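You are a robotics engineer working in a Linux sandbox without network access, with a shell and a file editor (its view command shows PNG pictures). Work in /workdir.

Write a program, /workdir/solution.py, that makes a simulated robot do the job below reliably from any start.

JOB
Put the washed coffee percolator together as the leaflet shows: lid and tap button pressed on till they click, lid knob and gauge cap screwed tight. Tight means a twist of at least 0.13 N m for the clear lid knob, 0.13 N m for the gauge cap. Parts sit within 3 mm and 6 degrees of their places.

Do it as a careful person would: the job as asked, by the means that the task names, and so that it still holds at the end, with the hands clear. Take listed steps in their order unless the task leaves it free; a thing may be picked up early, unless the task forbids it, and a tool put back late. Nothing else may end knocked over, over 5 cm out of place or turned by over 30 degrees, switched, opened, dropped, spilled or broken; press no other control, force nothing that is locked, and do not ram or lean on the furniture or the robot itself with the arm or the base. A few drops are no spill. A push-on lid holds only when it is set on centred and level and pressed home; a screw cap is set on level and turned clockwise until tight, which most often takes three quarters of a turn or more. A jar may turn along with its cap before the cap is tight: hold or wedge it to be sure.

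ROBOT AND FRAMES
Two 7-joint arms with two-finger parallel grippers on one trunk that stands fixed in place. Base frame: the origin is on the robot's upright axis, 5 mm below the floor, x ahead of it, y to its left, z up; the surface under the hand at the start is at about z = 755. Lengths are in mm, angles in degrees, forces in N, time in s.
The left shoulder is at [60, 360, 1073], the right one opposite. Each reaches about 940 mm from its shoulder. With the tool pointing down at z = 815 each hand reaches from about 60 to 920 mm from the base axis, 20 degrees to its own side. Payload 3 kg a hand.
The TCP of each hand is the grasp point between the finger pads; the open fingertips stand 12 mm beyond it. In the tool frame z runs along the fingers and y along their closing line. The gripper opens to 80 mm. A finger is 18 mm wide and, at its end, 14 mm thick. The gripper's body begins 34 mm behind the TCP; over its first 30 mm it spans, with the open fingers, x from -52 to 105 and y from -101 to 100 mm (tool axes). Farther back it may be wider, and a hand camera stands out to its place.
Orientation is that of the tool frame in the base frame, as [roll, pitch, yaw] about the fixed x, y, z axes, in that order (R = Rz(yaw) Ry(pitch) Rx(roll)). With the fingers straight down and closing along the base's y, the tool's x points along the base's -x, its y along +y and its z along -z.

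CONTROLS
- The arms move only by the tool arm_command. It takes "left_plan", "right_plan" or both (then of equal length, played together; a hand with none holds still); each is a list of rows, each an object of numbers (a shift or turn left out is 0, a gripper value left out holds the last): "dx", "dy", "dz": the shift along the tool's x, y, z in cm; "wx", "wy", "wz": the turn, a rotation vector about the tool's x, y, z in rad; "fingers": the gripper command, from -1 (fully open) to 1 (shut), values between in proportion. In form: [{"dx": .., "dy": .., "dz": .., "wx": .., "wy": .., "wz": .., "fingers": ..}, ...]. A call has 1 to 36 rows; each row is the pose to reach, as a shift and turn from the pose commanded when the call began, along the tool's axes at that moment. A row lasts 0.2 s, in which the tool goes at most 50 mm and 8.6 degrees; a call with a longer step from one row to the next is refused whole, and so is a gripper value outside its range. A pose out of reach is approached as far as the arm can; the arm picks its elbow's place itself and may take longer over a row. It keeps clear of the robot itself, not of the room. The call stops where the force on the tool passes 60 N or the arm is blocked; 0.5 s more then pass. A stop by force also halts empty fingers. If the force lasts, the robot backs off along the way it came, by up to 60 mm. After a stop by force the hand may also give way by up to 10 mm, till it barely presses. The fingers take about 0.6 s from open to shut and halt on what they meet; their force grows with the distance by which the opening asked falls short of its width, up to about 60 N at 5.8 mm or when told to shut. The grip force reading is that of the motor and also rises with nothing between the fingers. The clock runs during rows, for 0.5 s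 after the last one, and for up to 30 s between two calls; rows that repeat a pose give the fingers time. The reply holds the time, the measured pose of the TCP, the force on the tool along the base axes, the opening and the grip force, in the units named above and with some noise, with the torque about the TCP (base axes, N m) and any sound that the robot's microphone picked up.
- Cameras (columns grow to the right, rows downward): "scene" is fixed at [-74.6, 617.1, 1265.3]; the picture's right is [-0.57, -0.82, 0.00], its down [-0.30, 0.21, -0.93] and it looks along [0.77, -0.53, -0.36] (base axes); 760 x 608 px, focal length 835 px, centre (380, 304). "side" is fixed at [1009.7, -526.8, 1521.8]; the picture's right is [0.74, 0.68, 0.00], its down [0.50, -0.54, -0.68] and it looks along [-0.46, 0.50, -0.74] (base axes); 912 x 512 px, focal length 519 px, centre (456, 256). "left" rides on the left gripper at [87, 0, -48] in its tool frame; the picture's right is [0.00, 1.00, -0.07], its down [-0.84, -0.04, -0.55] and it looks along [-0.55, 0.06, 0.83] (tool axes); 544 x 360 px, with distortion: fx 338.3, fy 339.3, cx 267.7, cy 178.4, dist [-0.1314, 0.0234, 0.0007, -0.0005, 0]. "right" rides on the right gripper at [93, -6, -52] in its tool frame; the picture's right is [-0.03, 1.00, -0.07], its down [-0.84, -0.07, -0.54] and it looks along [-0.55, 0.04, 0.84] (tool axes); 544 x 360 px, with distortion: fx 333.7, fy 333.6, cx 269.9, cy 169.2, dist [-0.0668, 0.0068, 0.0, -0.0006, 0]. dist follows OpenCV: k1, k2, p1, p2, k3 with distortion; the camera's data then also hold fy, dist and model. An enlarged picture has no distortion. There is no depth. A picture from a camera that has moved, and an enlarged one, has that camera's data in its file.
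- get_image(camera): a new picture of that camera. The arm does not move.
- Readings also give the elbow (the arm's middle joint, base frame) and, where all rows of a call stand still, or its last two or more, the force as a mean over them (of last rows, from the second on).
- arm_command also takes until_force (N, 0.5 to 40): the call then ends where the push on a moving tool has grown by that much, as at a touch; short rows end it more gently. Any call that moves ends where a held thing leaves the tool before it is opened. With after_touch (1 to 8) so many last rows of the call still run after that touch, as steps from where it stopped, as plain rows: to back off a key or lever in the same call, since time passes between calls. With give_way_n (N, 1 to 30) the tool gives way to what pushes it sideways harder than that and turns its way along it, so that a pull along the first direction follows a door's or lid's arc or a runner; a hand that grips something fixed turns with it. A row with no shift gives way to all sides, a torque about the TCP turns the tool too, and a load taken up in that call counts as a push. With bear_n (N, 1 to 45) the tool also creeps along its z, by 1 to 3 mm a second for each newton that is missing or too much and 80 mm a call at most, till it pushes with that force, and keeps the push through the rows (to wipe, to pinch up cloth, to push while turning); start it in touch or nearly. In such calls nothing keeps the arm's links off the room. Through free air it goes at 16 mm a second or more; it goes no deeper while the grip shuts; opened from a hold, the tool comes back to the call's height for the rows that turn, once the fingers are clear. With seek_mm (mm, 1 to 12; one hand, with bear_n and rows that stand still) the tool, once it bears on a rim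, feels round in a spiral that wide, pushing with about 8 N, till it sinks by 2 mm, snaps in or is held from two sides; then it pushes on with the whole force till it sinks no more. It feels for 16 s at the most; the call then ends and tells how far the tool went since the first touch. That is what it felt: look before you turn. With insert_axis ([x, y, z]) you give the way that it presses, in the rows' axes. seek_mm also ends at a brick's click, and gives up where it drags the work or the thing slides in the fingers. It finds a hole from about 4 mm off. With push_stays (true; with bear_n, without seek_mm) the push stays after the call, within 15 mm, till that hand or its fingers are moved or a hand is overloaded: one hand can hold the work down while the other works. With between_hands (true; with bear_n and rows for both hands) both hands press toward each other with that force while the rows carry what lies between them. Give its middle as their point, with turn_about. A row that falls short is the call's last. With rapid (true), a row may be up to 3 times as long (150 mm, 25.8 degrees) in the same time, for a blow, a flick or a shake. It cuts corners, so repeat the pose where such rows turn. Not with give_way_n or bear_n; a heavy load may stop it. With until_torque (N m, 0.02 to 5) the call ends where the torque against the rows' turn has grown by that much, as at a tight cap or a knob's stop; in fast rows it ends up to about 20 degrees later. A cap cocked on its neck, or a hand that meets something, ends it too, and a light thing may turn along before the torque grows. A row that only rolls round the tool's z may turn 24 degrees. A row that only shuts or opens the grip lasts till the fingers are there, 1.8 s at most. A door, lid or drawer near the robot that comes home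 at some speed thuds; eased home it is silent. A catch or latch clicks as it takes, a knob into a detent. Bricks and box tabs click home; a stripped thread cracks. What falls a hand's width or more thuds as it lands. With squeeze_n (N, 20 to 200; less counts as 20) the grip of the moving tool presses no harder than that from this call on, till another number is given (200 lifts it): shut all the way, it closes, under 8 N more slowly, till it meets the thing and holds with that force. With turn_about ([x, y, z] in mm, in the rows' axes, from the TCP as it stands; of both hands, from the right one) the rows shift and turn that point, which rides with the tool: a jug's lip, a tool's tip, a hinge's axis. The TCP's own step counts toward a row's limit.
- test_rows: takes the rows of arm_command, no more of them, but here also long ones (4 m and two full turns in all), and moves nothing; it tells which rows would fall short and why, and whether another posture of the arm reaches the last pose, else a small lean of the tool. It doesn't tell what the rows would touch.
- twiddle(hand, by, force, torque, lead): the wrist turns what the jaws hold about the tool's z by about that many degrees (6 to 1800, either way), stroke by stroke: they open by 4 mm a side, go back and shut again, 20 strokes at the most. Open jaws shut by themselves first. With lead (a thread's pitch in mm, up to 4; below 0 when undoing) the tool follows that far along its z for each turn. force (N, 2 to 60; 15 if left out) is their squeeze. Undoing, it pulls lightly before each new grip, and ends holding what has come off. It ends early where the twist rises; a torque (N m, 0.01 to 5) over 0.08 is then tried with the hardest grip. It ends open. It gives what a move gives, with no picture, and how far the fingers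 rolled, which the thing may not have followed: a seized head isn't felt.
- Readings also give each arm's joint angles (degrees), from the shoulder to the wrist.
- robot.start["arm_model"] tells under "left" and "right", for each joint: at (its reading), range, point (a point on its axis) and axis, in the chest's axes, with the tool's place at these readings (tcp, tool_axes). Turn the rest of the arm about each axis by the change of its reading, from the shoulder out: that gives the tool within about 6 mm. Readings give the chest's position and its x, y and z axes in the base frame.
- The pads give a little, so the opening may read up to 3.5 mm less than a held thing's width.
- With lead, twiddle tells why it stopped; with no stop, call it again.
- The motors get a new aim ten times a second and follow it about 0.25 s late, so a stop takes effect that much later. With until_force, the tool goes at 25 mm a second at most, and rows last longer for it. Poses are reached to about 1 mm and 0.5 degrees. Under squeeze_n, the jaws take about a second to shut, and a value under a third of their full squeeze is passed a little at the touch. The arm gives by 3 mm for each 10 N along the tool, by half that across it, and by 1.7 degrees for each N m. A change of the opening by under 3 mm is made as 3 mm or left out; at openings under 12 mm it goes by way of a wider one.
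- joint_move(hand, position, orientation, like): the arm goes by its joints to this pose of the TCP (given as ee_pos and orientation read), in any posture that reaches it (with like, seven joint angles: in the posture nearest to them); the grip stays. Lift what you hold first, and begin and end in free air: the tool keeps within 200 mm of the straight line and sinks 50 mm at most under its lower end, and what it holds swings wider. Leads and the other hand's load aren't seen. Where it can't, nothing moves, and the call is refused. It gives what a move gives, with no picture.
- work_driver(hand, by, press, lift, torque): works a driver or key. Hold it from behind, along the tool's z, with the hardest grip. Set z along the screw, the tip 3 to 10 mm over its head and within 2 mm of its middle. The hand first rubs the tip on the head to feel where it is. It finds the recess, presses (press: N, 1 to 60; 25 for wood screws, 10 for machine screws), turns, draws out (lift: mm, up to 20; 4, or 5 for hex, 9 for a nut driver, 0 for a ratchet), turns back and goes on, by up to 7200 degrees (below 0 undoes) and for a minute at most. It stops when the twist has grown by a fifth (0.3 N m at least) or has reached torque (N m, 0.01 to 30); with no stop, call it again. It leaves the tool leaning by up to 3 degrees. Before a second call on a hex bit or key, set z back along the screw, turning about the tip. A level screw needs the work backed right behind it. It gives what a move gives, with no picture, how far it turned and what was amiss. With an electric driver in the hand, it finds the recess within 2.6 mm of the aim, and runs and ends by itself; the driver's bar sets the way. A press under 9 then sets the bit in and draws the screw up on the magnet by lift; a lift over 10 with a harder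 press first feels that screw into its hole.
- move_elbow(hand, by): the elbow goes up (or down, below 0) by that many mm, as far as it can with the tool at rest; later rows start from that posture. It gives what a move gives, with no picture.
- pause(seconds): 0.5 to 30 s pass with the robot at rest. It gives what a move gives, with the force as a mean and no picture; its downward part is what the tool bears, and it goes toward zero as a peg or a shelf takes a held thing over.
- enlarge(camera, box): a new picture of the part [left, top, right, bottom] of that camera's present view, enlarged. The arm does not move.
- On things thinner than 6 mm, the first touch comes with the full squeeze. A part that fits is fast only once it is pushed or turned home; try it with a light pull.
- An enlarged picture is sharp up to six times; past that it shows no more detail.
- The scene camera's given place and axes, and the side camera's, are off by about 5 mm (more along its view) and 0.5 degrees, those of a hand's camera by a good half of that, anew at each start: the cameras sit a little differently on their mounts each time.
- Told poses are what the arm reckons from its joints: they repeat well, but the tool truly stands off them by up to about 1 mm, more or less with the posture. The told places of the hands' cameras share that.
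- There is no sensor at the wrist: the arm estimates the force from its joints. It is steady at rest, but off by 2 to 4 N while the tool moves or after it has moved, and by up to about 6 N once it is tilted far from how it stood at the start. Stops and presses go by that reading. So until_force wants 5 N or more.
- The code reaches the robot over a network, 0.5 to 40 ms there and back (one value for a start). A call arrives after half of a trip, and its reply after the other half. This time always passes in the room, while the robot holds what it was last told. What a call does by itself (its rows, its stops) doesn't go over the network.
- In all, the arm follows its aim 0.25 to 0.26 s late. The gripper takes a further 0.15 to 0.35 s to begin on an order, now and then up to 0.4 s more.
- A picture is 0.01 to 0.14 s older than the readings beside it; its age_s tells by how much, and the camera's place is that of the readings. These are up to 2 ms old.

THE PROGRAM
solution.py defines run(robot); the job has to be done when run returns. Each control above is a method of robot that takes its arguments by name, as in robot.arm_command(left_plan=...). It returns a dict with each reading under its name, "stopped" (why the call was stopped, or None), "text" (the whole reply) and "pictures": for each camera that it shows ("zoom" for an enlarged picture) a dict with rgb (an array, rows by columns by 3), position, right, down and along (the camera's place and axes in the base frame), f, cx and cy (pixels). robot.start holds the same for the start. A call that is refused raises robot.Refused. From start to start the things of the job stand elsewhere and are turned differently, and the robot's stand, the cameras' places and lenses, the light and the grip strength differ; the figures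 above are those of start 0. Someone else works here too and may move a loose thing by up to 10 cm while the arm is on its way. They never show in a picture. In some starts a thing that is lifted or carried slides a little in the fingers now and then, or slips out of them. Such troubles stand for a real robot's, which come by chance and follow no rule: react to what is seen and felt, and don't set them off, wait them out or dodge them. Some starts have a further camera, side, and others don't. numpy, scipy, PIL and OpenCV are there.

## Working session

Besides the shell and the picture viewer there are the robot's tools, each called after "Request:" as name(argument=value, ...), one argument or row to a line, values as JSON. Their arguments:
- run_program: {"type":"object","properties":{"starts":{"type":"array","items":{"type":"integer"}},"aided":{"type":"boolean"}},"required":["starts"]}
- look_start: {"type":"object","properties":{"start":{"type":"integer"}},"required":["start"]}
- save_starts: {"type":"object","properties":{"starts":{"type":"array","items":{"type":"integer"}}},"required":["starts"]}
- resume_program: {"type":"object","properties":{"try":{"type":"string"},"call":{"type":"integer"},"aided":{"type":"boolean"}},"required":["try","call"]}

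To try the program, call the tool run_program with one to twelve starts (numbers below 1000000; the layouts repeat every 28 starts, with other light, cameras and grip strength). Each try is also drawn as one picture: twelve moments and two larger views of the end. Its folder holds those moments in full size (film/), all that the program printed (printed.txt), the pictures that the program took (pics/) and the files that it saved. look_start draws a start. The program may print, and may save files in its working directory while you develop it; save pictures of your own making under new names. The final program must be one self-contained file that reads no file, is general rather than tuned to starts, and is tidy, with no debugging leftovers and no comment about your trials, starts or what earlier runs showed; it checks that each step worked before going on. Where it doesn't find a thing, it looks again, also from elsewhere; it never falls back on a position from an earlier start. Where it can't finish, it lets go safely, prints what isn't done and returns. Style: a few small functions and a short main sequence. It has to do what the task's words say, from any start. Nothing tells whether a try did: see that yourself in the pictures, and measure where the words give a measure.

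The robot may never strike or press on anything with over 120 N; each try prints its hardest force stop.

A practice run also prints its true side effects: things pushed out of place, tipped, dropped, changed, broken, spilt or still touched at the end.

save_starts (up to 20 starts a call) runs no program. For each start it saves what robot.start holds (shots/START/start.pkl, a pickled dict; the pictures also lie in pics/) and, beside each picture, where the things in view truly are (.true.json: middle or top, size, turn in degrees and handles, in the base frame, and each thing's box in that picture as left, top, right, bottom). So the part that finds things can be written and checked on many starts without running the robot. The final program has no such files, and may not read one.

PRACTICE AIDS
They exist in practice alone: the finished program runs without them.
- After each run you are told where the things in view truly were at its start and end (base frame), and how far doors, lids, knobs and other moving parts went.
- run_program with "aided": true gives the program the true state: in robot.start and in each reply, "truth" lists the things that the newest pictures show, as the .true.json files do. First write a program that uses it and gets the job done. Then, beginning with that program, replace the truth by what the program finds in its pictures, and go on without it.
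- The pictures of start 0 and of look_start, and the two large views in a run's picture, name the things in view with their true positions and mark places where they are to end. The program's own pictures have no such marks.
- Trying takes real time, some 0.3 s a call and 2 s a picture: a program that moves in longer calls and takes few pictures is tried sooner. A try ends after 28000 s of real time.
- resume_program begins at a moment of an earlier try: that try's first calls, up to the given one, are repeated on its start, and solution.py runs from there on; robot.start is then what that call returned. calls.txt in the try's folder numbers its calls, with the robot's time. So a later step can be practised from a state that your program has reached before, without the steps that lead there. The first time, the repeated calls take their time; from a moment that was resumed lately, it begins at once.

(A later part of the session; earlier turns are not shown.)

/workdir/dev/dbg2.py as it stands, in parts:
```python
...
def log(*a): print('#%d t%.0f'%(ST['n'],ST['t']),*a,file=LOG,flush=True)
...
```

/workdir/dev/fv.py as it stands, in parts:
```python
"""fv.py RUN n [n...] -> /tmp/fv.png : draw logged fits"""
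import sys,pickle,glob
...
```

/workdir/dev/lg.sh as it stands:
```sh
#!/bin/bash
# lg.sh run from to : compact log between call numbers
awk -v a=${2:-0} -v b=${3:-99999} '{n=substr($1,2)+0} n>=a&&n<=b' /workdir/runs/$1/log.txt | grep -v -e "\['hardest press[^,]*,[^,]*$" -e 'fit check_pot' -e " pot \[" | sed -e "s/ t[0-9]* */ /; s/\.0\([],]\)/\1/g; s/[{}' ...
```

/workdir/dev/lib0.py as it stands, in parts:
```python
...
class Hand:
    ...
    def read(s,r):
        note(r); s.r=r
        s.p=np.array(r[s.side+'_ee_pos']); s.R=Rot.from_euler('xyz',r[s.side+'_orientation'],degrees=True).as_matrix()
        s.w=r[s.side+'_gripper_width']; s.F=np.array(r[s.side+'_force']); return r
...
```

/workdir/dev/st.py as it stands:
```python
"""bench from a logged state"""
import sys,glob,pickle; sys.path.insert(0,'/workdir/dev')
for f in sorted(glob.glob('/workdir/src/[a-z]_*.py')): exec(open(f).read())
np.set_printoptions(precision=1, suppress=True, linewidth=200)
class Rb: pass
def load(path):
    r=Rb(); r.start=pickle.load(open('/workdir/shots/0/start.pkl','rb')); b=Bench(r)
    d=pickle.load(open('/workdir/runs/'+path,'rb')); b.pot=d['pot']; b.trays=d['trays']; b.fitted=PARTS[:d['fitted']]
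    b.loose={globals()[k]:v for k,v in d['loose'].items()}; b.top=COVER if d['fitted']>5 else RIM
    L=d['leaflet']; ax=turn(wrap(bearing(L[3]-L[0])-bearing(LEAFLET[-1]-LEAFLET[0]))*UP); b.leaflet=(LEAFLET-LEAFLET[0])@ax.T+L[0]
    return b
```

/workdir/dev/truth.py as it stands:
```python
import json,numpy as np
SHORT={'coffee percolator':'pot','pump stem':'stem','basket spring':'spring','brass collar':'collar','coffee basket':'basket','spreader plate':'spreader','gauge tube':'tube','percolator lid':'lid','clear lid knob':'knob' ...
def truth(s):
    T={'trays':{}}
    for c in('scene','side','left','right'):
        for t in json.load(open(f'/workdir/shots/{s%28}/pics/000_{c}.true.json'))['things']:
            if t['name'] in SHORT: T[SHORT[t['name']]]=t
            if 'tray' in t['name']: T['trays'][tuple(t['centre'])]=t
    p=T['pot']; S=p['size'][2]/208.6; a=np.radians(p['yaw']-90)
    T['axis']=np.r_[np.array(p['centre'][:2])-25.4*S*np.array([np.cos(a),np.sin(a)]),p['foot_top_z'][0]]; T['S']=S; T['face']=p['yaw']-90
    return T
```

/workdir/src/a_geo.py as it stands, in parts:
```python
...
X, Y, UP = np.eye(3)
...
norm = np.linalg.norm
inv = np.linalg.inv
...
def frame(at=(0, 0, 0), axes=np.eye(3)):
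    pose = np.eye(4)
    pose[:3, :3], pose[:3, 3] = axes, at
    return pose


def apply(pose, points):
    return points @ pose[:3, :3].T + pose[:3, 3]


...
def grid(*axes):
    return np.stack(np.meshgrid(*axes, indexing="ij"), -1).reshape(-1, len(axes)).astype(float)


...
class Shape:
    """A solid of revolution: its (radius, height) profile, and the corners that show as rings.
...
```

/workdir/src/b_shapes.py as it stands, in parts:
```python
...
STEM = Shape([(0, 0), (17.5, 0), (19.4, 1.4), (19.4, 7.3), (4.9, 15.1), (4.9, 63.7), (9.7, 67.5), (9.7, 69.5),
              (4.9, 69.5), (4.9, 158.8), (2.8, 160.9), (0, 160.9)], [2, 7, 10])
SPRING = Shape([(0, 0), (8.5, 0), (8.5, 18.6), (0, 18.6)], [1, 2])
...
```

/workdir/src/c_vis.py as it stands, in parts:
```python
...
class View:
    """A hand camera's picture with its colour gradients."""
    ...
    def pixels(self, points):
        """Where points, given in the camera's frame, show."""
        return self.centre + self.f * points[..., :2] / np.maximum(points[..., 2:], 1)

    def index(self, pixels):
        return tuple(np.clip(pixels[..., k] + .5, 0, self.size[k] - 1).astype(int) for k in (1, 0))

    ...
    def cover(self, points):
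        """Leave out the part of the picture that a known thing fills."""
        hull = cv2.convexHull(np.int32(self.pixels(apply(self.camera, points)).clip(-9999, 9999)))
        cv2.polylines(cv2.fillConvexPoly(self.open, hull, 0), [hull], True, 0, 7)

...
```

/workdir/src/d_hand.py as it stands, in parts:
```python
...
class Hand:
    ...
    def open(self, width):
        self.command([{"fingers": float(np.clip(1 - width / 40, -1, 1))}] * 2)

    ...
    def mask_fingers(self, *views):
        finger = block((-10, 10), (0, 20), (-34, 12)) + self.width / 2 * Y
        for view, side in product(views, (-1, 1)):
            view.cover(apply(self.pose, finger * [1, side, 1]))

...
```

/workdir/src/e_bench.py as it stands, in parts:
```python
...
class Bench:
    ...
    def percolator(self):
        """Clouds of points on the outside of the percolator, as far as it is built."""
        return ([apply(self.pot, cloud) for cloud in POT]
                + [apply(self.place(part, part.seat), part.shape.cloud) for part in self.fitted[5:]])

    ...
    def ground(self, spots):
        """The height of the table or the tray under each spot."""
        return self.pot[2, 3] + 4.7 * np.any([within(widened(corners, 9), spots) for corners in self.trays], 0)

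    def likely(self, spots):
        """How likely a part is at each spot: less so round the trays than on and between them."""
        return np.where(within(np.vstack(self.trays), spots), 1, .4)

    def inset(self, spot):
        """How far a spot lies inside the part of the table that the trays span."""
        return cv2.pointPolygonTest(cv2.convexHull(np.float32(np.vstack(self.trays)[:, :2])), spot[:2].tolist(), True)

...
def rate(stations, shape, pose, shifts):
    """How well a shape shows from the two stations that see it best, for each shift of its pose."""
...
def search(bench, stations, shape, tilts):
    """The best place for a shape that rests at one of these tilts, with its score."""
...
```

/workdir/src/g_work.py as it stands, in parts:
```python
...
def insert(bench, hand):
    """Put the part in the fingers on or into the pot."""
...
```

Request:
run_program(
  starts=[3,8,12,18,5,17,19,22],
  aided=true,
)

```text
start 3: the program ran to its end; ended at 497 s after 333 calls; force stops 0; side effects: perk left tray hangs over the edge; picture: runs/048_start3/film.png
truly, at the start (base frame, mm): coffee percolator middle [705.0, -68.0, 854.0], turned -88.0 degrees; pump stem middle [637.0, 228.0, 836.0], turned -31.0 degrees; basket spring middle [791.0, 66.0, 765.0], turned 166.0 degrees; brass collar middle [585.0, 247.0, 760.0], turned 151.0 degrees; coffee basket middle [727.0, 124.0, 776.0], turned 75.0 degrees; spreader plate middle [813.0, 249.0, 765.0], turned 142.0 degrees; gauge tube middle [603.0, -378.0, 821.0], turned 97.0 degrees; percolator lid middle [749.0, -278.0, 771.0], turned 32.0 degrees; clear lid knob middle [622.0, -220.0, 769.0], turned -65.0 degrees; gauge cap middle [561.0, -351.0, 768.0], turned -94.0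 degrees; tap button middle [576.0, -248.0, 766.0], turned -47.0 degrees; green parts tray middle [691.0, -309.0, 762.0], turned -91.0 degrees
truly, at the end (base frame, mm): coffee percolator middle [774.0, -169.0, 854.0], turned -68.0 degrees; pump stem middle [798.0, -160.0, 875.0], turned 6.0 degrees; basket spring middle [798.0, -160.0, 874.0], turned -158.0 degrees; brass collar middle [799.0, -160.0, 888.0], turned -161.0 degrees; coffee basket middle [798.0, -161.0, 915.0], turned 159.0 degrees; spreader plate middle [549.0, 81.0, 770.0], turned -159.0 degrees; gauge tube middle [596.0, -401.0, 821.0], turned 91.0 degrees; percolator lid middle [751.0, -316.0, 771.0], turned 27.0 degrees; clear lid knob middle [672.0, -257.0, 769.0], turned -73.0 degrees; gauge cap middle [557.0, -370.0, 768.0], turned -100.0 degrees; tap button middle [583.0, -269.0, 766.0], turned -53.0 degrees; coffee percolator leaflet middle [953.0, -97.0, 1036.0], turned -97.0 degrees
truly, parts that move: mash mill crank turns from 0 (shut) to 360 (open) degrees: -0 at the start, -0 to -0 on the way, -0 at the end; cheese grater crank turns from 0 (shut) to 360 (open) degrees: -0 at the start, -0 to -0 on the way, -0 at the end
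Trouble: the brass collar is not where it was seen
Trouble: the left hand fell short
Trouble: the spreader plate is stuck fast in its tray
Not done: spreader plate, lid, lid knob, gauge tube, gauge cap, tap button
t 497.4 calls 332 cpu 109

start 8: the program ran to its end; ended at 587 s after 357 calls; force stops 0; side effects: none; picture: runs/048_start8/film.png
truly, at the start (base frame, mm): coffee percolator middle [429.0, -87.0, 849.0], turned -82.0 degrees; pump stem middle [380.0, -375.0, 830.0], turned -1.0 degrees; basket spring middle [623.0, -388.0, 761.0], turned 116.0 degrees; brass collar middle [265.0, 49.0, 757.0], turned -3.0 degrees; coffee basket middle [438.0, -291.0, 772.0], turned -179.0 degrees; spreader plate middle [547.0, -252.0, 760.0], turned -71.0 degrees; gauge tube middle [367.0, 144.0, 816.0], turned 13.0 degrees; percolator lid middle [451.0, 237.0, 767.0], turned -162.0 degrees; clear lid knob middle [340.0, 238.0, 765.0], turned -66.0 degrees; gauge cap middle [293.0, 157.0, 764.0], turned -28.0 degrees; tap button middle [283.0, 243.0, 762.0], turned 121.0 degrees; coffee percolator leaflet middle [675.0, -44.0, 1033.0], turned -85.0 degrees; cheese grater crank middle [887.0, -308.0, 1055.0], turned to -0.0 degrees (shut 0.0, open 360.0); green parts tray middle [472.0, -329.0, 753.0], turned -71.0 degrees; green parts tray middle [408.0, 198.0, 758.0], turned -79.0 degrees; cheese bowl middle [855.0, -449.0, 906.0], turned -132.0 degrees
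truly, at the end (base frame, mm): coffee percolator middle [429.0, -87.0, 849.0], turned -82.0 degrees; pump stem middle [453.0, -83.0, 869.0], turned -53.0 degrees; basket spring middle [453.0, -84.0, 868.0], turned 108.0 degrees; brass collar middle [260.0, 56.0, 757.0], turned -4.0 degrees; coffee basket middle [438.0, -291.0, 772.0], turned -179.0 degrees; spreader plate middle [547.0, -252.0, 760.0], turned -71.0 degrees; gauge tube middle [509.0, 175.0, 757.0], turned -82.0 degrees; percolator lid middle [489.0, 248.0, 767.0], turned -161.0 degrees; clear lid knob middle [314.0, 244.0, 765.0], turned -80.0 degrees; gauge cap middle [168.0, 97.0, 59.0], turned 176.0 degrees; tap button middle [372.0, 285.0, 762.0], turned -57.0 degrees
truly, parts that move: cheese grater crank turns from 0 (shut) to 360 (open) degrees: -0 at the start, -0 to -0 on the way, -0 at the end
Trouble: something is in the way of the brass collar
Trouble: the brass collar slipped out
Trouble: stopped in row 2 (left hand): the held thing left the tool; the commanded pose is now the measured one
Trouble: something is in the way of the brass collar
Trouble: the brass collar slipped out
too many attempts
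t 587.3 calls 357 cpu 172

start 12: the program ran to its end; ended at 487 s after 279 calls; force stops 0; side effects: none; picture: runs/048_start12/film.png
truly, at the start (base frame, mm): coffee percolator middle [696.0, 83.0, 854.0], turned 87.0 degrees; pump stem middle [875.0, 366.0, 835.0], turned -71.0 degrees; basket spring middle [745.0, 214.0, 763.0], turned -56.0 degrees; brass collar middle [826.0, 441.0, 757.0], turned 102.0 degrees; coffee basket middle [695.0, 338.0, 774.0], turned -136.0 degrees; spreader plate middle [858.0, 278.0, 761.0], turned -103.0 degrees; gauge tube middle [744.0, -208.0, 820.0], turned 177.0 degrees; percolator lid middle [866.0, -94.0, 769.0], turned 172.0 degrees; clear lid knob middle [720.0, -109.0, 767.0], turned -72.0 degrees; gauge cap middle [697.0, -196.0, 766.0], turned -132.0 degrees; tap button middle [650.0, -115.0, 764.0], turned -35.0 degrees; green parts tray middle [799.0, -148.0, 760.0], turned -78.0 degrees; green parts tray middle [748.0, 334.0, 754.0], turned -86.0 degrees; coffee percolator leaflet middle [1004.0, 131.0, 1034.0], turned -83.0 degrees
truly, at the end (base frame, mm): coffee percolator middle [692.0, 54.0, 854.0], turned -86.0 degrees; pump stem middle [717.0, 56.0, 875.0], turned -142.0 degrees; basket spring middle [743.0, 214.0, 763.0], turned -56.0 degrees; brass collar middle [824.0, 442.0, 757.0], turned 102.0 degrees; coffee basket middle [693.0, 339.0, 774.0], turned -136.0 degrees; spreader plate middle [857.0, 278.0, 761.0], turned -103.0 degrees; gauge tube middle [744.0, -208.0, 820.0], turned 177.0 degrees; percolator lid middle [866.0, -94.0, 769.0], turned 172.0 degrees; clear lid knob middle [720.0, -109.0, 767.0], turned -72.0 degrees; gauge cap middle [697.0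, -196.0, 766.0], turned -132.0 degrees; tap button middle [650.0, -115.0, 764.0], turned -35.0 degrees
truly, parts that move: mash mill crank turns from 0 (shut) to 360 (open) degrees: -0 at the start, -0 to -0 on the way, -0 at the end
Trouble: something is in the way of the basket spring
Trouble: the left hand fell short
Trouble: the basket spring is stuck fast in its tray
Not done: basket spring, brass collar, coffee basket, spreader plate, lid, lid knob, gauge tube, gauge cap, tap button
t 486.8 calls 279 cpu 166

start 18: the program ran to its end; ended at 588 s after 403 calls; force stops 0; side effects: perk left tray was pushed out of place; picture: runs/048_start18/film.png
truly, at the start (base frame, mm): coffee percolator middle [690.0, -92.0, 846.0], turned -111.0 degrees; pump stem middle [732.0, 206.0, 827.0], turned 96.0 degrees; basket spring middle [656.0, 107.0, 758.0], turned -96.0 degrees; brass collar middle [784.0, 271.0, 753.0], turned 95.0 degrees; coffee basket middle [754.0, 117.0, 769.0], turned -96.0 degrees; spreader plate middle [902.0, 211.0, 758.0], turned -35.0 degrees; gauge tube middle [645.0, -431.0, 813.0], turned -3.0 degrees; percolator lid middle [804.0, -359.0, 764.0], turned -152.0 degrees; clear lid knob middle [660.0, -299.0, 762.0], turned 112.0 degrees; gauge cap middle [625.0, -370.0, 761.0], turned 15.0 degrees; tap button middle [591.0, -301.0, 759.0], turned 98.0 degrees; green parts tray middle [769.0, 170.0, 750.0], turned -96.0 degrees; coffee percolator leaflet middle [992.0, -103.0, 1030.0], turned -96.0 degrees; green parts tray middle [731.0, -353.0, 755.0], turned -91.0 degrees
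truly, at the end (base frame, mm): coffee percolator middle [684.0, -129.0, 846.0], turned -80.0 degrees; pump stem middle [708.0, -124.0, 866.0], turned 120.0 degrees; basket spring middle [708.0, -125.0, 865.0], turned -101.0 degrees; brass collar middle [707.0, -124.0, 879.0], turned 150.0 degrees; coffee basket middle [708.0, -125.0, 905.0], turned -58.0 degrees; spreader plate middle [743.0, 4.0, 758.0], turned -111.0 degrees; gauge tube middle [645.0, -431.0, 813.0], turned -3.0 degrees; percolator lid middle [804.0, -359.0, 764.0], turned -152.0 degrees; clear lid knob middle [660.0, -299.0, 762.0], turned 112.0 degrees; gauge cap middle [625.0, -370.0, 761.0], turned 15.0 degrees; tap button middle [591.0, -301.0, 759.0], turned 98.0 degrees
truly, parts that move: mash mill crank turns from 0 (shut) to 360 (open) degrees: -0 at the start, -0 to -0 on the way, -0 at the end; cheese grater crank turns from 0 (shut) to 360 (open) degrees: -0 at the start, -0 to -0 on the way, -0 at the end
Trouble: the place for the spreader plate does not show
Trouble: stopped in row 8 (left hand): the held thing left the tool; the commanded pose is now the measured one
Trouble: the spreader plate is stuck fast in its tray
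Not done: spreader plate, lid, lid knob, gauge tube, gauge cap, tap button
t 587.9 calls 403 cpu 105

start 5: the program ran to its end; ended at 1024 s after 673 calls; force stops 0; side effects: none; picture: runs/048_start5/film.png
truly, at the start (base frame, mm): coffee percolator middle [583.0, 11.0, 848.0], turned -99.0 degrees; pump stem middle [648.0, 380.0, 829.0], turned 163.0 degrees; basket spring middle [528.0, 219.0, 759.0], turned -141.0 degrees; brass collar middle [511.0, 395.0, 754.0], turned 54.0 degrees; coffee basket middle [621.0, 286.0, 771.0], turned 130.0 degrees; spreader plate middle [739.0, 304.0, 758.0], turned -56.0 degrees; gauge tube middle [502.0, -347.0, 815.0], turned 131.0 degrees; percolator lid middle [645.0, -267.0, 766.0], turned 11.0 degrees; clear lid knob middle [508.0, -217.0, 764.0], turned -140.0 degrees; gauge cap middle [448.0, -329.0, 763.0], turned -108.0 degrees; tap button middle [443.0, -214.0, 760.0], turned 140.0 degrees; green parts tray middle [576.0, -291.0, 757.0], turned -93.0 degrees; coffee percolator leaflet middle [846.0, -5.0, 1031.0], turned -93.0 degrees; green parts tray middle [635.0, 295.0, 752.0], turned -99.0 degrees; cheese bowl middle [991.0, -439.0, 904.0], turned -165.0 degrees; cheese grater crank middle [1022.0, -294.0, 1053.0], turned to -0.0 degrees (shut 0.0, open 360.0)
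truly, at the end (base frame, mm): coffee percolator middle [598.0, 3.0, 848.0], turned -99.0 degrees; pump stem middle [623.0, 0.0, 869.0], turned 110.0 degrees; basket spring middle [623.0, 0.0, 868.0], turned -118.0 degrees; brass collar middle [623.0, 0.0, 882.0], turned 92.0 degrees; coffee basket middle [623.0, 0.0, 908.0], turned 96.0 degrees; spreader plate middle [623.0, 0.0, 938.0], turned -121.0 degrees; gauge tube middle [543.0, -54.0, 870.0], turned 138.0 degrees; percolator lid middle [623.0, -1.0, 960.0], turned 21.0 degrees; clear lid knob middle [623.0, -1.0, 983.0], turned 11.0 degrees; gauge cap middle [542.0, -54.0, 927.0], turned 52.0 degrees; tap button middle [513.0, 17.0, 829.0], turned -41.0 degrees
truly, parts that move: cheese grater crank turns from 0 (shut) to 360 (open) degrees: -0 at the start, -0 to -0 on the way, -0 at the end; mash mill crank turns from 0 (shut) to 360 (open) degrees: -0 at the start, -0 to -0 on the way, -0 at the end
The percolator is put together.
t 1023.9 calls 673 cpu 77

start 17: the program ran to its end; ended at 1029 s after 686 calls; force stops 0; side effects: none; picture: runs/048_start17/film.png
truly, at the start (base frame, mm): coffee percolator middle [467.0, -12.0, 849.0], turned -77.0 degrees; pump stem middle [418.0, -375.0, 830.0], turned 160.0 degrees; basket spring middle [353.0, -82.0, 753.0], turned -174.0 degrees; brass collar middle [398.0, -245.0, 754.0], turned 174.0 degrees; coffee basket middle [529.0, -221.0, 770.0], turned 122.0 degrees; spreader plate middle [547.0, -338.0, 758.0], turned -24.0 degrees; gauge tube middle [542.0, 306.0, 815.0], turned -75.0 degrees; percolator lid middle [397.0, 232.0, 765.0], turned 24.0 degrees; clear lid knob middle [517.0, 178.0, 763.0], turned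 42.0 degrees; gauge cap middle [603.0, 298.0, 762.0], turned -26.0 degrees; tap button middle [593.0, 228.0, 760.0], turned -102.0 degrees; coffee percolator leaflet middle [730.0, 2.0, 1030.0], turned -83.0 degrees; green parts tray middle [477.0, 240.0, 756.0], turned 100.0 degrees; green parts tray middle [540.0, -267.0, 751.0], turned 94.0 degrees; mash mill crank middle [901.0, 113.0, 1059.0], turned to -0.0 degrees (shut 0.0, open 360.0)
truly, at the end (base frame, mm): coffee percolator middle [466.0, -7.0, 849.0], turned -80.0 degrees; pump stem middle [492.0, -3.0, 870.0], turned -159.0 degrees; basket spring middle [492.0, -4.0, 869.0], turned -100.0 degrees; brass collar middle [492.0, -3.0, 883.0], turned -56.0 degrees; coffee basket middle [493.0, -2.0, 910.0], turned 155.0 degrees; spreader plate middle [493.0, -3.0, 940.0], turned -57.0 degrees; gauge tube middle [432.0, -80.0, 871.0], turned -89.0 degrees; percolator lid middle [492.0, -2.0, 963.0], turned 93.0 degrees; clear lid knob middle [492.0, -2.0, 987.0], turned -165.0 degrees; gauge cap middle [432.0, -81.0, 930.0], turned 158.0 degrees; tap button middle [380.0, -22.0, 829.0], turned -9.0 degrees
truly, parts that move: mash mill crank turns from 0 (shut) to 360 (open) degrees: -0 at the start, -0 to -0 on the way, -0 at the end
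The percolator is put together.
t 1029.0 calls 686 cpu 85

start 19: the program ran to its end; ended at 794 s after 412 calls; force stops 0; side effects: perk left tray was pushed out of place; perk right tray was pushed out of place; picture: runs/048_start19/film.png
truly, at the start (base frame, mm): coffee percolator middle [675.0, -110.0, 846.0], turned -104.0 degrees; pump stem middle [591.0, 198.0, 827.0], turned 162.0 degrees; basket spring middle [526.0, -167.0, 753.0], turned 73.0 degrees; brass collar middle [718.0, 185.0, 753.0], turned -4.0 degrees; coffee basket middle [660.0, 65.0, 769.0], turned 147.0 degrees; spreader plate middle [817.0, 77.0, 757.0], turned -87.0 degrees; gauge tube middle [654.0, -435.0, 813.0], turned 136.0 degrees; percolator lid middle [746.0, -370.0, 764.0], turned -79.0 degrees; clear lid knob middle [611.0, -324.0, 762.0], turned 45.0 degrees; gauge cap middle [558.0, -325.0, 761.0], turned -32.0 degrees; tap button middle [563.0, -427.0, 759.0], turned -102.0 degrees; green parts tray middle [693.0, -389.0, 755.0], turned -90.0 degrees
truly, at the end (base frame, mm): coffee percolator middle [594.0, 69.0, 846.0], turned -73.0 degrees; pump stem middle [618.0, 76.0, 866.0], turned -159.0 degrees; basket spring middle [527.0, -166.0, 753.0], turned 73.0 degrees; brass collar middle [748.0, 296.0, 753.0], turned -18.0 degrees; coffee basket middle [689.0, 186.0, 769.0], turned 102.0 degrees; spreader plate middle [819.0, 169.0, 757.0], turned -101.0 degrees; gauge tube middle [594.0, -1.0, 749.0], turned 67.0 degrees; percolator lid middle [755.0, -73.0, 769.0], turned -67.0 degrees; clear lid knob middle [819.0, 39.0, 757.0], turned 118.0 degrees; gauge cap middle [766.0, 34.0, 756.0], turned 175.0 degrees; tap button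 middle [693.0, -124.0, 769.0], turned -147.0 degrees
truly, parts that move: mash mill crank turns from 0 (shut) to 360 (open) degrees: -0 at the start, -0 to -0 on the way, -0 at the end; cheese grater crank turns from 0 (shut) to 360 (open) degrees: -0 at the start, -0 to -0 on the way, -0 at the end; citrus press lever turns from 0 (shut) to 80 (open) degrees: -0 at the start, -0 to -0 on the way, -0 at the end
Trouble: stopped in row 4 (right hand): the held thing left the tool; the commanded pose is now the measured one
Trouble: the basket spring is not where it was seen
Trouble: the gauge tube is not where it was seen
Trouble: the basket spring cannot be reached safely
Trouble: the basket spring is not where it was seen
too many attempts
t 794.3 calls 412 cpu 407

start 22: the program ran to its end; ended at 976 s after 636 calls; force stops 0; side effects: none; picture: runs/048_start22/film.png
truly, at the start (base frame, mm): coffee percolator middle [686.0, -19.0, 850.0], turned -93.0 degrees; pump stem middle [662.0, -175.0, 832.0], turned -9.0 degrees; basket spring middle [555.0, -323.0, 762.0], turned -26.0 degrees; brass collar middle [618.0, -221.0, 757.0], turned 79.0 degrees; coffee basket middle [676.0, -287.0, 774.0], turned -97.0 degrees; spreader plate middle [787.0, -243.0, 761.0], turned -158.0 degrees; gauge tube middle [687.0, 175.0, 817.0], turned 146.0 degrees; percolator lid middle [814.0, 270.0, 768.0], turned -116.0 degrees; clear lid knob middle [705.0, 292.0, 766.0], turned 124.0 degrees; gauge cap middle [632.0, 213.0, 765.0], turned -32.0 degrees; tap button middle [636.0, 307.0, 763.0], turned 110.0 degrees; green parts tray middle [760.0, 245.0, 759.0], turned -86.0 degrees; green parts tray middle [694.0, -263.0, 755.0], turned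 -98.0 degrees
truly, at the end (base frame, mm): coffee percolator middle [685.0, -20.0, 850.0], turned -94.0 degrees; pump stem middle [711.0, -21.0, 871.0], turned -14.0 degrees; basket spring middle [711.0, -21.0, 870.0], turned -1.0 degrees; brass collar middle [711.0, -21.0, 884.0], turned 16.0 degrees; coffee basket middle [711.0, -22.0, 910.0], turned -85.0 degrees; spreader plate middle [710.0, -21.0, 940.0], turned -100.0 degrees; gauge tube middle [635.0, -82.0, 872.0], turned 106.0 degrees; percolator lid middle [710.0, -21.0, 962.0], turned -152.0 degrees; clear lid knob middle [710.0, -21.0, 985.0], turned -151.0 degrees; gauge cap middle [635.0, -81.0, 929.0], turned 157.0 degrees; tap button middle [599.0, -14.0, 831.0], turned -98.0 degrees
truly, parts that move: mash mill crank turns from 0 (shut) to 360 (open) degrees: -0 at the start, -0 to -0 on the way, -0 at the end; cheese grater crank turns from 0 (shut) to 360 (open) degrees: -0 at the start, -0 to -0 on the way, -0 at the end
The percolator is put together.
t 976.4 calls 636 cpu 81
```

```bash
cd /workdir; for s in 3 8 12 18 19 5 17 22; do echo "== $s: $(grep ' lift ' runs/048_start$s/log.txt | awk '{printf "%s%s g%s %s/%s%s; ", substr($4,1,4), $1,$6,$8,$10,($13=="True"?"!":"")}')"; done; grep -c -e swung runs/048_*/log.txt; grep joint_move runs/048_*/log.txt | cut -c1-150; W=180 dev/lg.sh 048_start19 50 140 | grep -v -e 'search [LSBKC][IAUNO]' | sed -n '1,60p' | grep -v -e STEM -e RIM | cut -c1-170
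```

```text
== 3: STEM#73 g60 0.58/0.23; SPRI#109 g2 1.27/0.49; COLL#183 g64 0.99/0.37; BASK#219 g10 0.73/0.17; SPRE#253 g-9 0.53/0.52; SPRE#322 g-54 0.10/0.44!; 
== 8: STEM#74 g45 1.27/0.29; SPRI#107 g9 1.03/0.50; COLL#193 g-9 0.65/0.48; COLL#348 g-8 0.44/0.52; 
== 12: STEM#123 g19 1.19/0.21; SPRI#271 g-9 0.44/1.19!; 
== 18: STEM#89 g77 0.80/0.29; SPRI#123 g47 1.00/0.32; COLL#159 g13 1.07/0.38; BASK#195 g24 0.63/0.15; SPRE#232 g-14 0.57/0.80; SPRE#339 g55 0.20/0.96!; SPRE#395 g-92 0.24/0.98!; 
== 19: STEM#88 g4 0.29/0.13; TUBE#124 g64 1.84/0.34; SPRI#146 g39 0.99/2.07!; BASK#294 g5 1.31/0.18; BASK#315 g9 1.51/0.27; BASK#337 g9 1.30/0.23; BASK#359 g9 1.48/0.28; 
== 5: STEM#90 g11 1.30/0.49; SPRI#124 g16 2.17/0.74; COLL#160 g22 0.70/0.35; BASK#196 g55 1.34/0.28; SPRE#229 g20 1.43/0.30; LID#265 g27 0.77/0.10; KNOB#328 g39 1.45/0.30; TUBE#435 g54 0.77/0.26; CAP#469 g28 1.84/0.32; BUTT#614 g18 1.87/0.47; 
== 17: STEM#73 g8 0.77/0.19; SPRI#107 g-73 1.13/0.25; COLL#139 g18 1.32/0.50; BASK#172 g33 0.77/0.17; SPRE#208 g4 0.52/0.21; LID#243 g20 0.53/0.10; KNOB#304 g42 1.66/0.26; TUBE#428 g62 2.07/0.39; CAP#464 g22 2.77/0.91; BUTT#605 g45 2.03/0.64; 
== 22: STEM#86 g28 0.93/0.19; SPRI#119 g37 0.48/0.16; COLL#155 g78 1.23/0.91; BASK#188 g50 0.21/0.10; SPRE#223 g30 0.36/0.13; LID#258 g28 0.48/0.22; KNOB#314 g51 1.76/0.55; TUBE#415 g48 1.45/0.30; CAP#449 g24 1.76/0.57; BUTT#585 g36 0.88/0.24; 
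runs/048_start12/log.txt:5
runs/048_start17/log.txt:90
runs/048_start18/log.txt:0
runs/048_start19/log.txt:14
runs/048_start22/log.txt:0
runs/048_start3/log.txt:3
runs/048_start5/log.txt:125
runs/048_start8/log.txt:0
runs/048_start12/log.txt:#89 t153   joint_move left [43.9, -30.1, -32.1, 127.7, -6.0, 67.2, -39.3] None
runs/048_start19/log.txt:#242 t387   joint_move right [19.2, -27.6, 9.4, 129.7, 12.3, 64.5, -30.7] None
runs/048_start19/log.txt:#268 t447   joint_move left [7.9, -34.8, -5.8, 140.9, 9.4, 64.7, -55.7] None
runs/048_start3/log.txt:#46 t56   joint_move left [-9.6, -12.8, 27.7, 115.4, 16.4, 64.6, -42.5] None
runs/048_start8/log.txt:#148 t226   joint_move right [10.6, -71.4, -5.1, 157.7, 6.0, 83.4, -46.5] None
runs/048_start8/log.txt:#301 t485   joint_move right [10.4, -71.6, -5.1, 158.0, 6.2, 83.1, -47.0] None
#58 search SPREADER 0.39 [818. 78. 757.] tilt 0 true [817 77 757] tilt 0 z[748 765]
#58 search TUBE 0.41 [654. -435. 813.] tilt 0 true [654 -435 813] tilt 0 z[748 877]
#58 search SPRING 0.06 [627. -456. 757.] tilt 0 true [526 -167 753] tilt 0 z[743 762]
#62 right force: 6 [642.7 -83.2 943.] yaw 60 F [-0.5 0.6 0.4] Tz 0.16 w 23.9 
#64 right squeeze_n: 60 [643.6 -83.2 943.2] yaw 60 F [1.7 1.7 0.6] Tz 0.08 w 1.8 
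#66 right force: 6 [633.9 -106.1 944.6] yaw 83 F [0.5 0 -5.7] Tz 0.03 w 1.8 ["STOP force]
#72 carried pot 22.5 [0. 0. 0.]
#72 plan_pick left risk 0.88 [592. 198.63 896.57] [-75. 16. -0.] up [0. 0. 224.]
#75 swung left [-47.3 -2.5 60.3 124.4 20.9 51.1 -74]
#80 left force: 6 [591.3 197.2 896.2] yaw -75 F [-0.1 1.6 1.9] Tz 0.07 w 24.1 
#84 left squeeze_n: 45 [591.3 197.3 895.6] yaw -75 F [0.2 2.4 1.7] Tz -0.02 w 9.4 
#89 swung left [-52.3 -9.9 62.2 118.1 26.4 62.1 -76.4]
#89 plan_insertion left risk 0.79 [696.11 -118.61 931.92] [-40.3 15.9 -0.1] up [0. 3. 188.]
#95 load [40.23 -0.37 142.45] swing -15.9 at [696.4 -119.3 1040.6] H [0.68 0.66 0.46 0.41 0.25 0.37]
#100 left force: 6 [696.2 -119.6 934.3] yaw -40 F [2.1 -1.4 4.8] Tz 0.15 w 9.4 
#105 done true [696 -119 866] tilt 0 z[787 945]
#105 == basket spring 
#108 plan_pick right risk 9.96 [626.87 -456.35 764.5] [45. 29. 0.] up [0. 0. 245.]
#108 remedies [(12.5 move_ lid) (13.0 move_ d knob) (4.4 move_ e tube) (12.8 move_ ge cap) (12.7 move_ button) (14.0 g array([56. 32.])) (14.0 g array([0. 35.])) (14.0 g 
#108 plan_pick right risk 0.05 [654.35 -434.58 871.53] [45. 0. 0.] up [0. 0. 225.]
#114 fit take_hold TUBE [0.47 0.73] d [-0.07 -0.43 0.48] at [654.3 -435. 813.2] tilt 0.3 true [654 -435 813] tilt 0 z[748 877]
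#114 fit take_hold TUBE [0.7 0.52] d [-0.24 -0.24 0.21] at [654.1 -434.8 812.8] tilt 0.0 true [654 -435 813] tilt 0 z[748 877]
#116 right force: 6 [654. -434. 871.1] yaw 45 F [-0.8 0.4 2] Tz 0.18 w 25.7 
#120 right squeeze_n: 45 [654.6 -434.6 870.8] yaw 45 F [-0.4 0.9 -0.1] Tz 0.12 w 11.3 
#124 lift TUBE gap 64 rose 1.84 stayed 0.34 n 1677 False
#125 plan_setting_down right risk 0.00 [578.35 -378.17 870.6] [49.1 0.4 0.5] up [0. 0. 225.]
#128 right force: 6 [578.7 -376.5 870.8] yaw 49 F [-0.4 -0.2 4.9] Tz 0.02 w 11.3 
#130 plan_pick right risk 3.42 [626.87 -456.35 763.59] [15. 0. 0.] up [0. 0. 246.]
#136 fit take_hold SPRING [0.36 0.47] d [5.64 2.06 3.25] at [632.5 -454.3 760.3] tilt 6.8 true [526 -167 753] tilt 0 z[743 762]
#136 fit take_hold SPRING [0.39 0.46] d [8.8 -0.06 0.03] at [635.7 -456.4 757.1] tilt 0.0 true [526 -167 753] tilt 0 z[743 762]
#138 right force: 6 [636.4 -455.9 764.3] yaw 15 F [-3 0 1.4] Tz 0.14 w 31.3 
```

```bash
cd /workdir && grep -e 'search SPRING' -e 'search SOCKET' runs/048_start19/log.txt | cut -c1-70; ls runs/048_start19/pics | head -5; ls runs/048_start19/pics | wc -l; cat dev/off.py | head -40; python3 - <<'F'
import re,glob,collections
W=collections.defaultdict(list)
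for f in glob.glob('/workdir/runs/0[234]*/log.txt'):
    sh=None
    for l in open(f):
        m=re.search(r'fit take_hold (\w+)',l)
        if m: sh=m[1]
        elif 'squeeze_n' in l and sh: W[sh].append(float(re.search(r' w (\S+)',l)[1])); sh=None
        elif 'TROUBLE' in l: sh=None
for k,v in W.items(): v=sorted(v); print(k,len(v),v[:4],v[len(v)//2],v[-4:])
F
```

```text
#58 t60  search SOCKET 0.47 [ 636. -454.  757.] tilt 0 
#58 t60  search SPRING 0.06 [ 627. -456.  757.] tilt 0 true [526.0, -1
#197 t303  search SPRING 0.12 [ 673. -222.  751.] tilt 0 true [526.0, 
#197 t303  search SPRING 0.09 [661. 248. 755.] tilt 99 true [526.0, -1
#242 t387  search SPRING 0.07 [ 870. -186.  750.] tilt 4 true [527.0, 
#242 t387  search SPRING 0.08 [ 560. -299.  755.] tilt 90 true [527.0,
#281 t457  search SPRING 0.10 [ 667. -220.  751.] tilt 0 true [527.0, 
#281 t457  search SPRING 0.14 [710. 112. 752.] tilt 99 true [527.0, -1
#402 t746  search SPRING 0.13 [ 667. -225.  751.] tilt 0 true [527.0, 
#402 t746  search SPRING 0.11 [671. 232. 756.] tilt 81 true [527.0, -1
000_left.json
000_left.png
000_right.json
000_right.png
000_scene.json
360
import sys,glob,pickle,time; sys.path.insert(0,'dev')
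for f in sorted(glob.glob('src/[a-e]_*.py')): exec(open(f).read())
from truth import SHORT
from vis0 import sheet
np.set_printoptions(precision=2, suppress=True, linewidth=200)
class FH:
    def __init__(s,side): s.side=side; s.mount=np.eye(4); s.bias=np.zeros(3)
RUNS=sorted(glob.glob('runs/01[34]*/survey.pkl'),key=lambda f:int(f.split('start')[1].split('/')[0]))
def load(f):
    D,T,TR=pickle.load(open(f,'rb')); H={s:FH(s) for s in('left','right')}; V=[]
    for side,tag,p in D: v=View(p,H[side]); v.tag=tag; V.append(v)
    T={SHORT[k]:v for k,v in T.items() if k in SHORT}; T['trays']=TR
    p=T['pot']; S=T['S']=p['size'][2]/208.6; T['face']=p['yaw']-90; T['axis']=np.r_[(np.array(p['centre'])-25.4*S*heading(T['face']))[:2],p['foot_top_z'][0]]
    return int(f.split('start')[1].split('/')[0]),H,V,T
def paint(view,items,zoom=1):
    im=cv2.resize(view.rgb[...,::-1],None,fx=zoom,fy=zoom,interpolation=cv2.INTER_CUBIC)
    for shape,pose in items:
        for p in view.trace(view.outline(shape,view.camera@pose,8/zoom),view.camera@pose)[0]:
            if abs(p).max()<3000: cv2.circle(im,tuple(np.round(((p+.5)*zoom-.5)*16).astype(int).tolist()),14,(255,0,255),-1,cv2.LINE_AA,4)
    return im[::-1,::-1].copy()
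def loadcal(f):
    s,H,V,T=load(f); pot,M=pickle.load(open('dev/cal.pkl','rb'))[s]
    for k,h in H.items(): h.mount,h.bias=M[k]
    return s,H,V,T,pot,norm(pot[:3,0])
STEM 40 [7.6, 7.9, 8.0, 8.0] 9.5 [9.8, 9.8, 10.0, 10.0]
SPRING 31 [15.1, 15.5, 15.5, 15.6] 15.9 [16.8, 18.2, 19.3, 19.8]
BASKET 26 [15.1, 15.3, 15.5, 15.6] 16.2 [16.6, 16.6, 16.6, 17.1]
COLLAR 26 [24.5, 24.8, 24.8, 25.1] 25.6 [26.2, 26.4, 26.4, 26.4]
SPREADER 25 [18.7, 18.9, 18.9, 18.9] 19.8 [20.7, 20.8, 20.8, 21.0]
LID 35 [37.4, 37.5, 37.7, 37.8] 39.3 [40.3, 40.5, 40.5, 40.8]
KNOB 37 [34.1, 34.2, 34.2, 34.2] 35.6 [36.7, 36.8, 36.9, 37.0]
TUBE 22 [2.6, 2.6, 10.1, 10.1] 10.7 [11.3, 11.6, 11.6, 11.8]
CAP 32 [24.7, 24.8, 25.2, 25.2] 25.8 [26.4, 26.4, 26.4, 26.7]
BUTTON 29 [22.6, 23.0, 23.0, 23.1] 23.9 [24.3, 24.3, 24.4, 24.6]
```

```bash
cd /workdir && ls runs/048_start19/pics | grep png | tr '\n' ' ' | cut -c1-900; cat runs/048_start19/pics/$(ls runs/048_start19/pics | grep json | sed -n 25p) | cut -c1-600; grep -n 'SPRING' runs/0[234]*/log.txt | grep take_hold | head -0; for f in runs/0[234]*/log.txt; do grep -A4 'take_hold SPRING' $f | grep -e 'w 18.2' -e 'w 16.8' | sed "s|^|$f|" | cut -c1-120; done
```

```text
000_left.png 000_right.png 000_scene.png 000_side.png 004_zoom.png 005_zoom.png 010_zoom.png 013_zoom.png 015_zoom.png 017_zoom.png 020_zoom.png 022_zoom.png 025_zoom.png 027_zoom.png 029_zoom.png 032_zoom.png 034_zoom.png 037_zoom.png 038_zoom.png 039_zoom.png 042_zoom.png 043_zoom.png 044_zoom.png 045_zoom.png 046_zoom.png 048_zoom.png 049_zoom.png 050_zoom.png 051_zoom.png 052_zoom.png 056_zoom.png 057_zoom.png 058_zoom.png 059_zoom.png 060_zoom.png 063_zoom.png 064_zoom.png 065_zoom.png 066_zoom.png 067_zoom.png 085_zoom.png 086_zoom.png 091_zoom.png 094_zoom.png 103_zoom.png 105_zoom.png 112_zoom.png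 113_zoom.png 114_zoom.png 125_zoom.png 128_zoom.png 129_zoom.png 134_zoom.png 136_zoom.png 145_zoom.png 147_zoom.png 159_zoom.png 161_zoom.png 170_zoom.png 172_zoom.png 183_zoom.png 184_zoom.png 188_zoom.png 189_zoom.png 192_zoom.png 193_zoom.png 195_zoom.png 199_zoom.png 202_zoom.png 2
{"position": [453.7, 171.2, 1198.9], "right": [0.1106, 0.9921, -0.0595], "down": [0.8759, -0.069, 0.4774], "along": [0.4696, -0.105, -0.8766], "f": 549.6, "cx": 34.0, "cy": 40.1, "age_s": 0.104}
runs/024_start24/log.txt#116 t187    left {'squeeze_n': 45} [704.8 128.8 762.4] yaw -105 F [0.8, -0.8, -0.6] Tz 0.0 w 16
```

```bash
cd /workdir && cat > dev/where.py <<'F'
"""where.py RUN x y z half pic... : crops round a point"""
import sys,json,cv2,numpy as np
run=sys.argv[1]; p=np.array(sys.argv[2:5],float); half=float(sys.argv[5]); ims=[]
for n in sys.argv[6:]:
    f='/workdir/runs/%s/pics/%03d_zoom'%(run,int(n)); j=json.load(open(f+'.json')); im=cv2.imread(f+'.png')
    q=np.array([j[k] for k in('right','down','along')])@(p-j['position']); u=np.array([j['cx'],j['cy']])+j['f']*q[:2]/q[2]
    if not(-20<u[0]<im.shape[1]+20 and -20<u[1]<im.shape[0]+20): continue
    k=150/(j['f']*half/q[2]); o=cv2.warpAffine(im,np.array([[k,0,150-k*u[0]],[0,k,150-k*u[1]]]),(300,300),flags=cv2.INTER_CUBIC); cv2.putText(o,n,(3,14),0,.5,(0,255,255)); ims.append(o)
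while len(ims)>4 and len(ims)%4: ims.append(ims[0]*0)
cv2.imwrite('/tmp/fv.png',np.vstack([np.hstack(ims[i:i+4]) for i in range(0,len(ims),4)]))
F
python3 dev/where.py 048_start19 526 -167 753 50 4 5 42 43 44 45 46 48 49 50 51 52 56 57 58 59 60 63 64 65 66 67
```

```text
(no output)
```

View /tmp/fv.png

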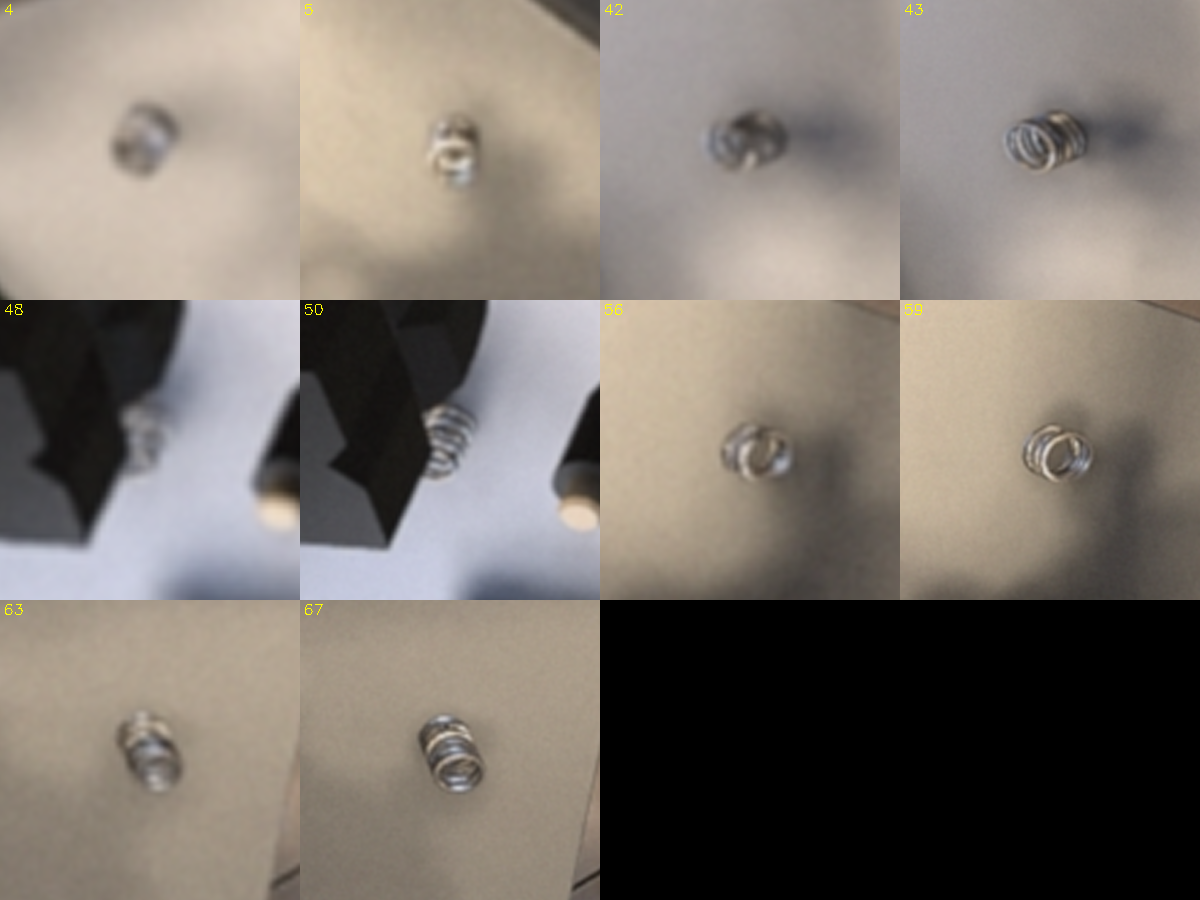

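```bash
cd /workdir && cat > dev/sv.py <<'F'
"""replay the first survey of a logged run"""
import sys,json,os; sys.path.insert(0,'/workdir/dev')
from st import *
import st
def pictures(run):
    out=[]
    for f in sorted(glob.glob('/workdir/runs/%s/pics/*_zoom.json'%run)):
        j=json.load(open(f)); j['file']=f[:-4]+'png'; out.append(j)
    return out
def first_survey(run):
    s=sorted(glob.glob('/workdir/runs/%s/state*.pkl'%run),key=lambda f:int(f.split('state')[1][:-4]))
    b=load(s[0].split('runs/')[1]); d=pickle.load(open(s[0],'rb')); b.middle=b.pot[:3,3]
    for h,(m,bias) in zip(b.hands,d['hands']): h.mount,h.bias=m,bias
    P=pictures(run); stations=[]; i=0
    while len(stations)<4:
        if all(norm(np.subtract(P[i]['position'],p['position']))<2 for p in P[i:i+5]):
            stations.append([View(dict(p,rgb=cv2.imread(p['file'])[...,::-1].copy()),b.hands[len(stations)//2]) for p in P[i:i+5]]); i+=4
            h=b.hands[(len(stations)-1)//2]; h.pose=stations[-1][0].given@inv(h.camera); h.width=80; h.mask_fingers(*stations[-1])
        i+=1
    d=pickle.load(open(s[1],'rb')); b.trays=d['trays']; b.loose={getattr(st,k):v for k,v in d['loose'].items()}
    L=open('/workdir/runs/%s/log.txt'%run).read()
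    true={k:np.array(eval(re.search(r'search %s .*true (\[.*?\])'%k,L)[1])) for k in('SPRING','STEM')}
    b.loose[STEM]=frame(true['STEM']-STEM.middle*b.scale,np.eye(3)*b.scale)
    return b,stations,true
F
cat > dev/sp.py <<'F'
import sys; sys.path.insert(0,'/workdir/dev')
from sv import *
prof=[(0,0)]+[(8.5,z) for z in np.linspace(0,18.6,6)]+[(6.4,18.6),(6.4,.5),(0,.5)]
V={'plain':SPRING,'bore':Shape(prof,[1,6,7]),'coil':Shape(prof,[1,2,3,4,5,6,7])}
def rough(view,spots):
    g=np.sqrt((view.gx**2+view.gy**2).sum(2)); g=g**2/(g**2+36*view.noise**2+16); k=view.f*7/480
    m=cv2.GaussianBlur(g,(0,0),k*.7)-1.5*cv2.GaussianBlur(g,(0,0),k*2.5)
    i=view.index(view.pixels(apply(view.camera,spots))); return m[i]*view.open[i]
for run in sys.argv[1:]:
    b,stations,true=first_survey(run); views=sum(stations,[]); b.loose.pop(SPRING,None)
    for v,c in product(views,[*b.percolator(),b.leaflet,*[apply(p,s.cloud) for s,p in b.loose.items()]]): v.cover(c)
    c=np.vstack(b.trays)[:,:2]; spots=grid(*map(np.arange,c.min(0)-[60,110],c.max(0)+[70,110],[2,2]),[0]); spots[:,2]=b.ground(spots)
    d=norm((spots-true['SPRING'])[:,:2],axis=1); lk=b.likely(spots); out=[]
    S={k:rate([s[1:] for s in stations],sh,frame(axes=np.eye(3)*b.scale),spots) for k,sh in V.items()}
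    S['rough']=np.sort([np.max([rough(v,spots+9*UP) for v in s[1:]],0) for s in stations],0)[-2]
    S['both']=np.sqrt(S['rough'].clip(0)*S['bore'].clip(0))
    for k,s in S.items(): out.append('%s %.2f/%.2f/%.2f'%(k,s[d<4].max(),s[(d>20)&(lk==1)].max(),s[(d>20)&(lk<1)].max()))
    print(run[9:].ljust(2),'in%4.0f'%b.inset(true['SPRING']),*out,flush=True)
F
(OMP_NUM_THREADS=1 python3 dev/sp.py 048_start19 048_start17 048_start12 037_start9 037_start14 037_start5 026_start20 033_start57 > /tmp/a.txt 2>&1 &  OMP_NUM_THREADS=1 python3 dev/sp.py 048_start8 048_start3 048_start22 037_start4 037_start7 033_start34 033_start28 026_start25 > /tmp/b.txt 2>&1; wait); cat /tmp/a.txt /tmp/b.txt
```

```text
19 in -12 plain 0.26/0.13/0.15 bore 0.26/0.13/0.13 coil 0.22/0.15/0.15 rough 0.32/0.29/0.28 both 0.28/0.15/0.11
17 in  16 plain 0.30/0.18/0.17 bore 0.27/0.17/0.15 coil 0.22/0.18/0.18 rough 0.29/0.26/0.26 both 0.26/0.14/0.10
12 in 160 plain 0.25/0.14/0.15 bore 0.26/0.14/0.14 coil 0.20/0.15/0.14 rough 0.20/0.28/0.26 both 0.22/0.12/0.11
9  in  95 plain 0.23/0.20/0.17 bore 0.21/0.18/0.15 coil 0.16/0.26/0.15 rough 0.29/0.27/0.25 both 0.23/0.14/0.11
14 in 138 plain 0.28/0.11/0.15 bore 0.30/0.11/0.14 coil 0.22/0.12/0.14 rough 0.18/0.26/0.25 both 0.23/0.10/0.13
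5  in  80 plain 0.00/0.20/0.16 bore 0.00/0.16/0.15 coil 0.00/0.20/0.15 rough -0.00/0.29/0.25 both 0.00/0.12/0.13
20 in 103 plain 0.24/0.13/0.19 bore 0.23/0.14/0.18 coil 0.20/0.19/0.17 rough 0.30/0.29/0.24 both 0.26/0.13/0.11
57 in 105 plain 0.29/0.15/0.21 bore 0.27/0.14/0.19 coil 0.24/0.19/0.19 rough 0.16/0.27/0.26 both 0.15/0.12/0.11
8  in  16 plain 0.29/0.14/0.22 bore 0.24/0.14/0.20 coil 0.22/0.18/0.19 rough 0.21/0.29/0.24 both 0.22/0.11/0.11
3  in 114 plain 0.31/0.12/0.14 bore 0.33/0.11/0.13 coil 0.27/0.16/0.15 rough 0.11/0.29/0.28 both 0.18/0.13/0.13
22 in  46 plain 0.47/0.15/0.13 bore 0.49/0.14/0.13 coil 0.46/0.18/0.14 rough 0.30/0.28/0.24 both 0.36/0.12/0.09
4  in 103 plain 0.42/0.13/0.19 bore 0.38/0.14/0.18 coil 0.31/0.19/0.17 rough 0.37/0.29/0.26 both 0.38/0.11/0.11
7  in  20 plain 0.46/0.13/0.19 bore 0.44/0.13/0.17 coil 0.40/0.13/0.16 rough 0.19/0.28/0.25 both 0.22/0.14/0.13
34 in  67 plain 0.35/0.15/0.21 bore 0.31/0.14/0.20 coil 0.24/0.19/0.15 rough 0.18/0.27/0.26 both 0.23/0.17/0.11
28 in  41 plain 0.50/0.18/0.23 bore 0.50/0.14/0.20 coil 0.45/0.21/0.16 rough 0.35/0.27/0.29 both 0.41/0.11/0.10
25 in  49 plain 0.47/0.16/0.23 bore 0.49/0.14/0.21 coil 0.41/0.20/0.17 rough 0.24/0.27/0.22 both 0.34/0.11/0.10
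```

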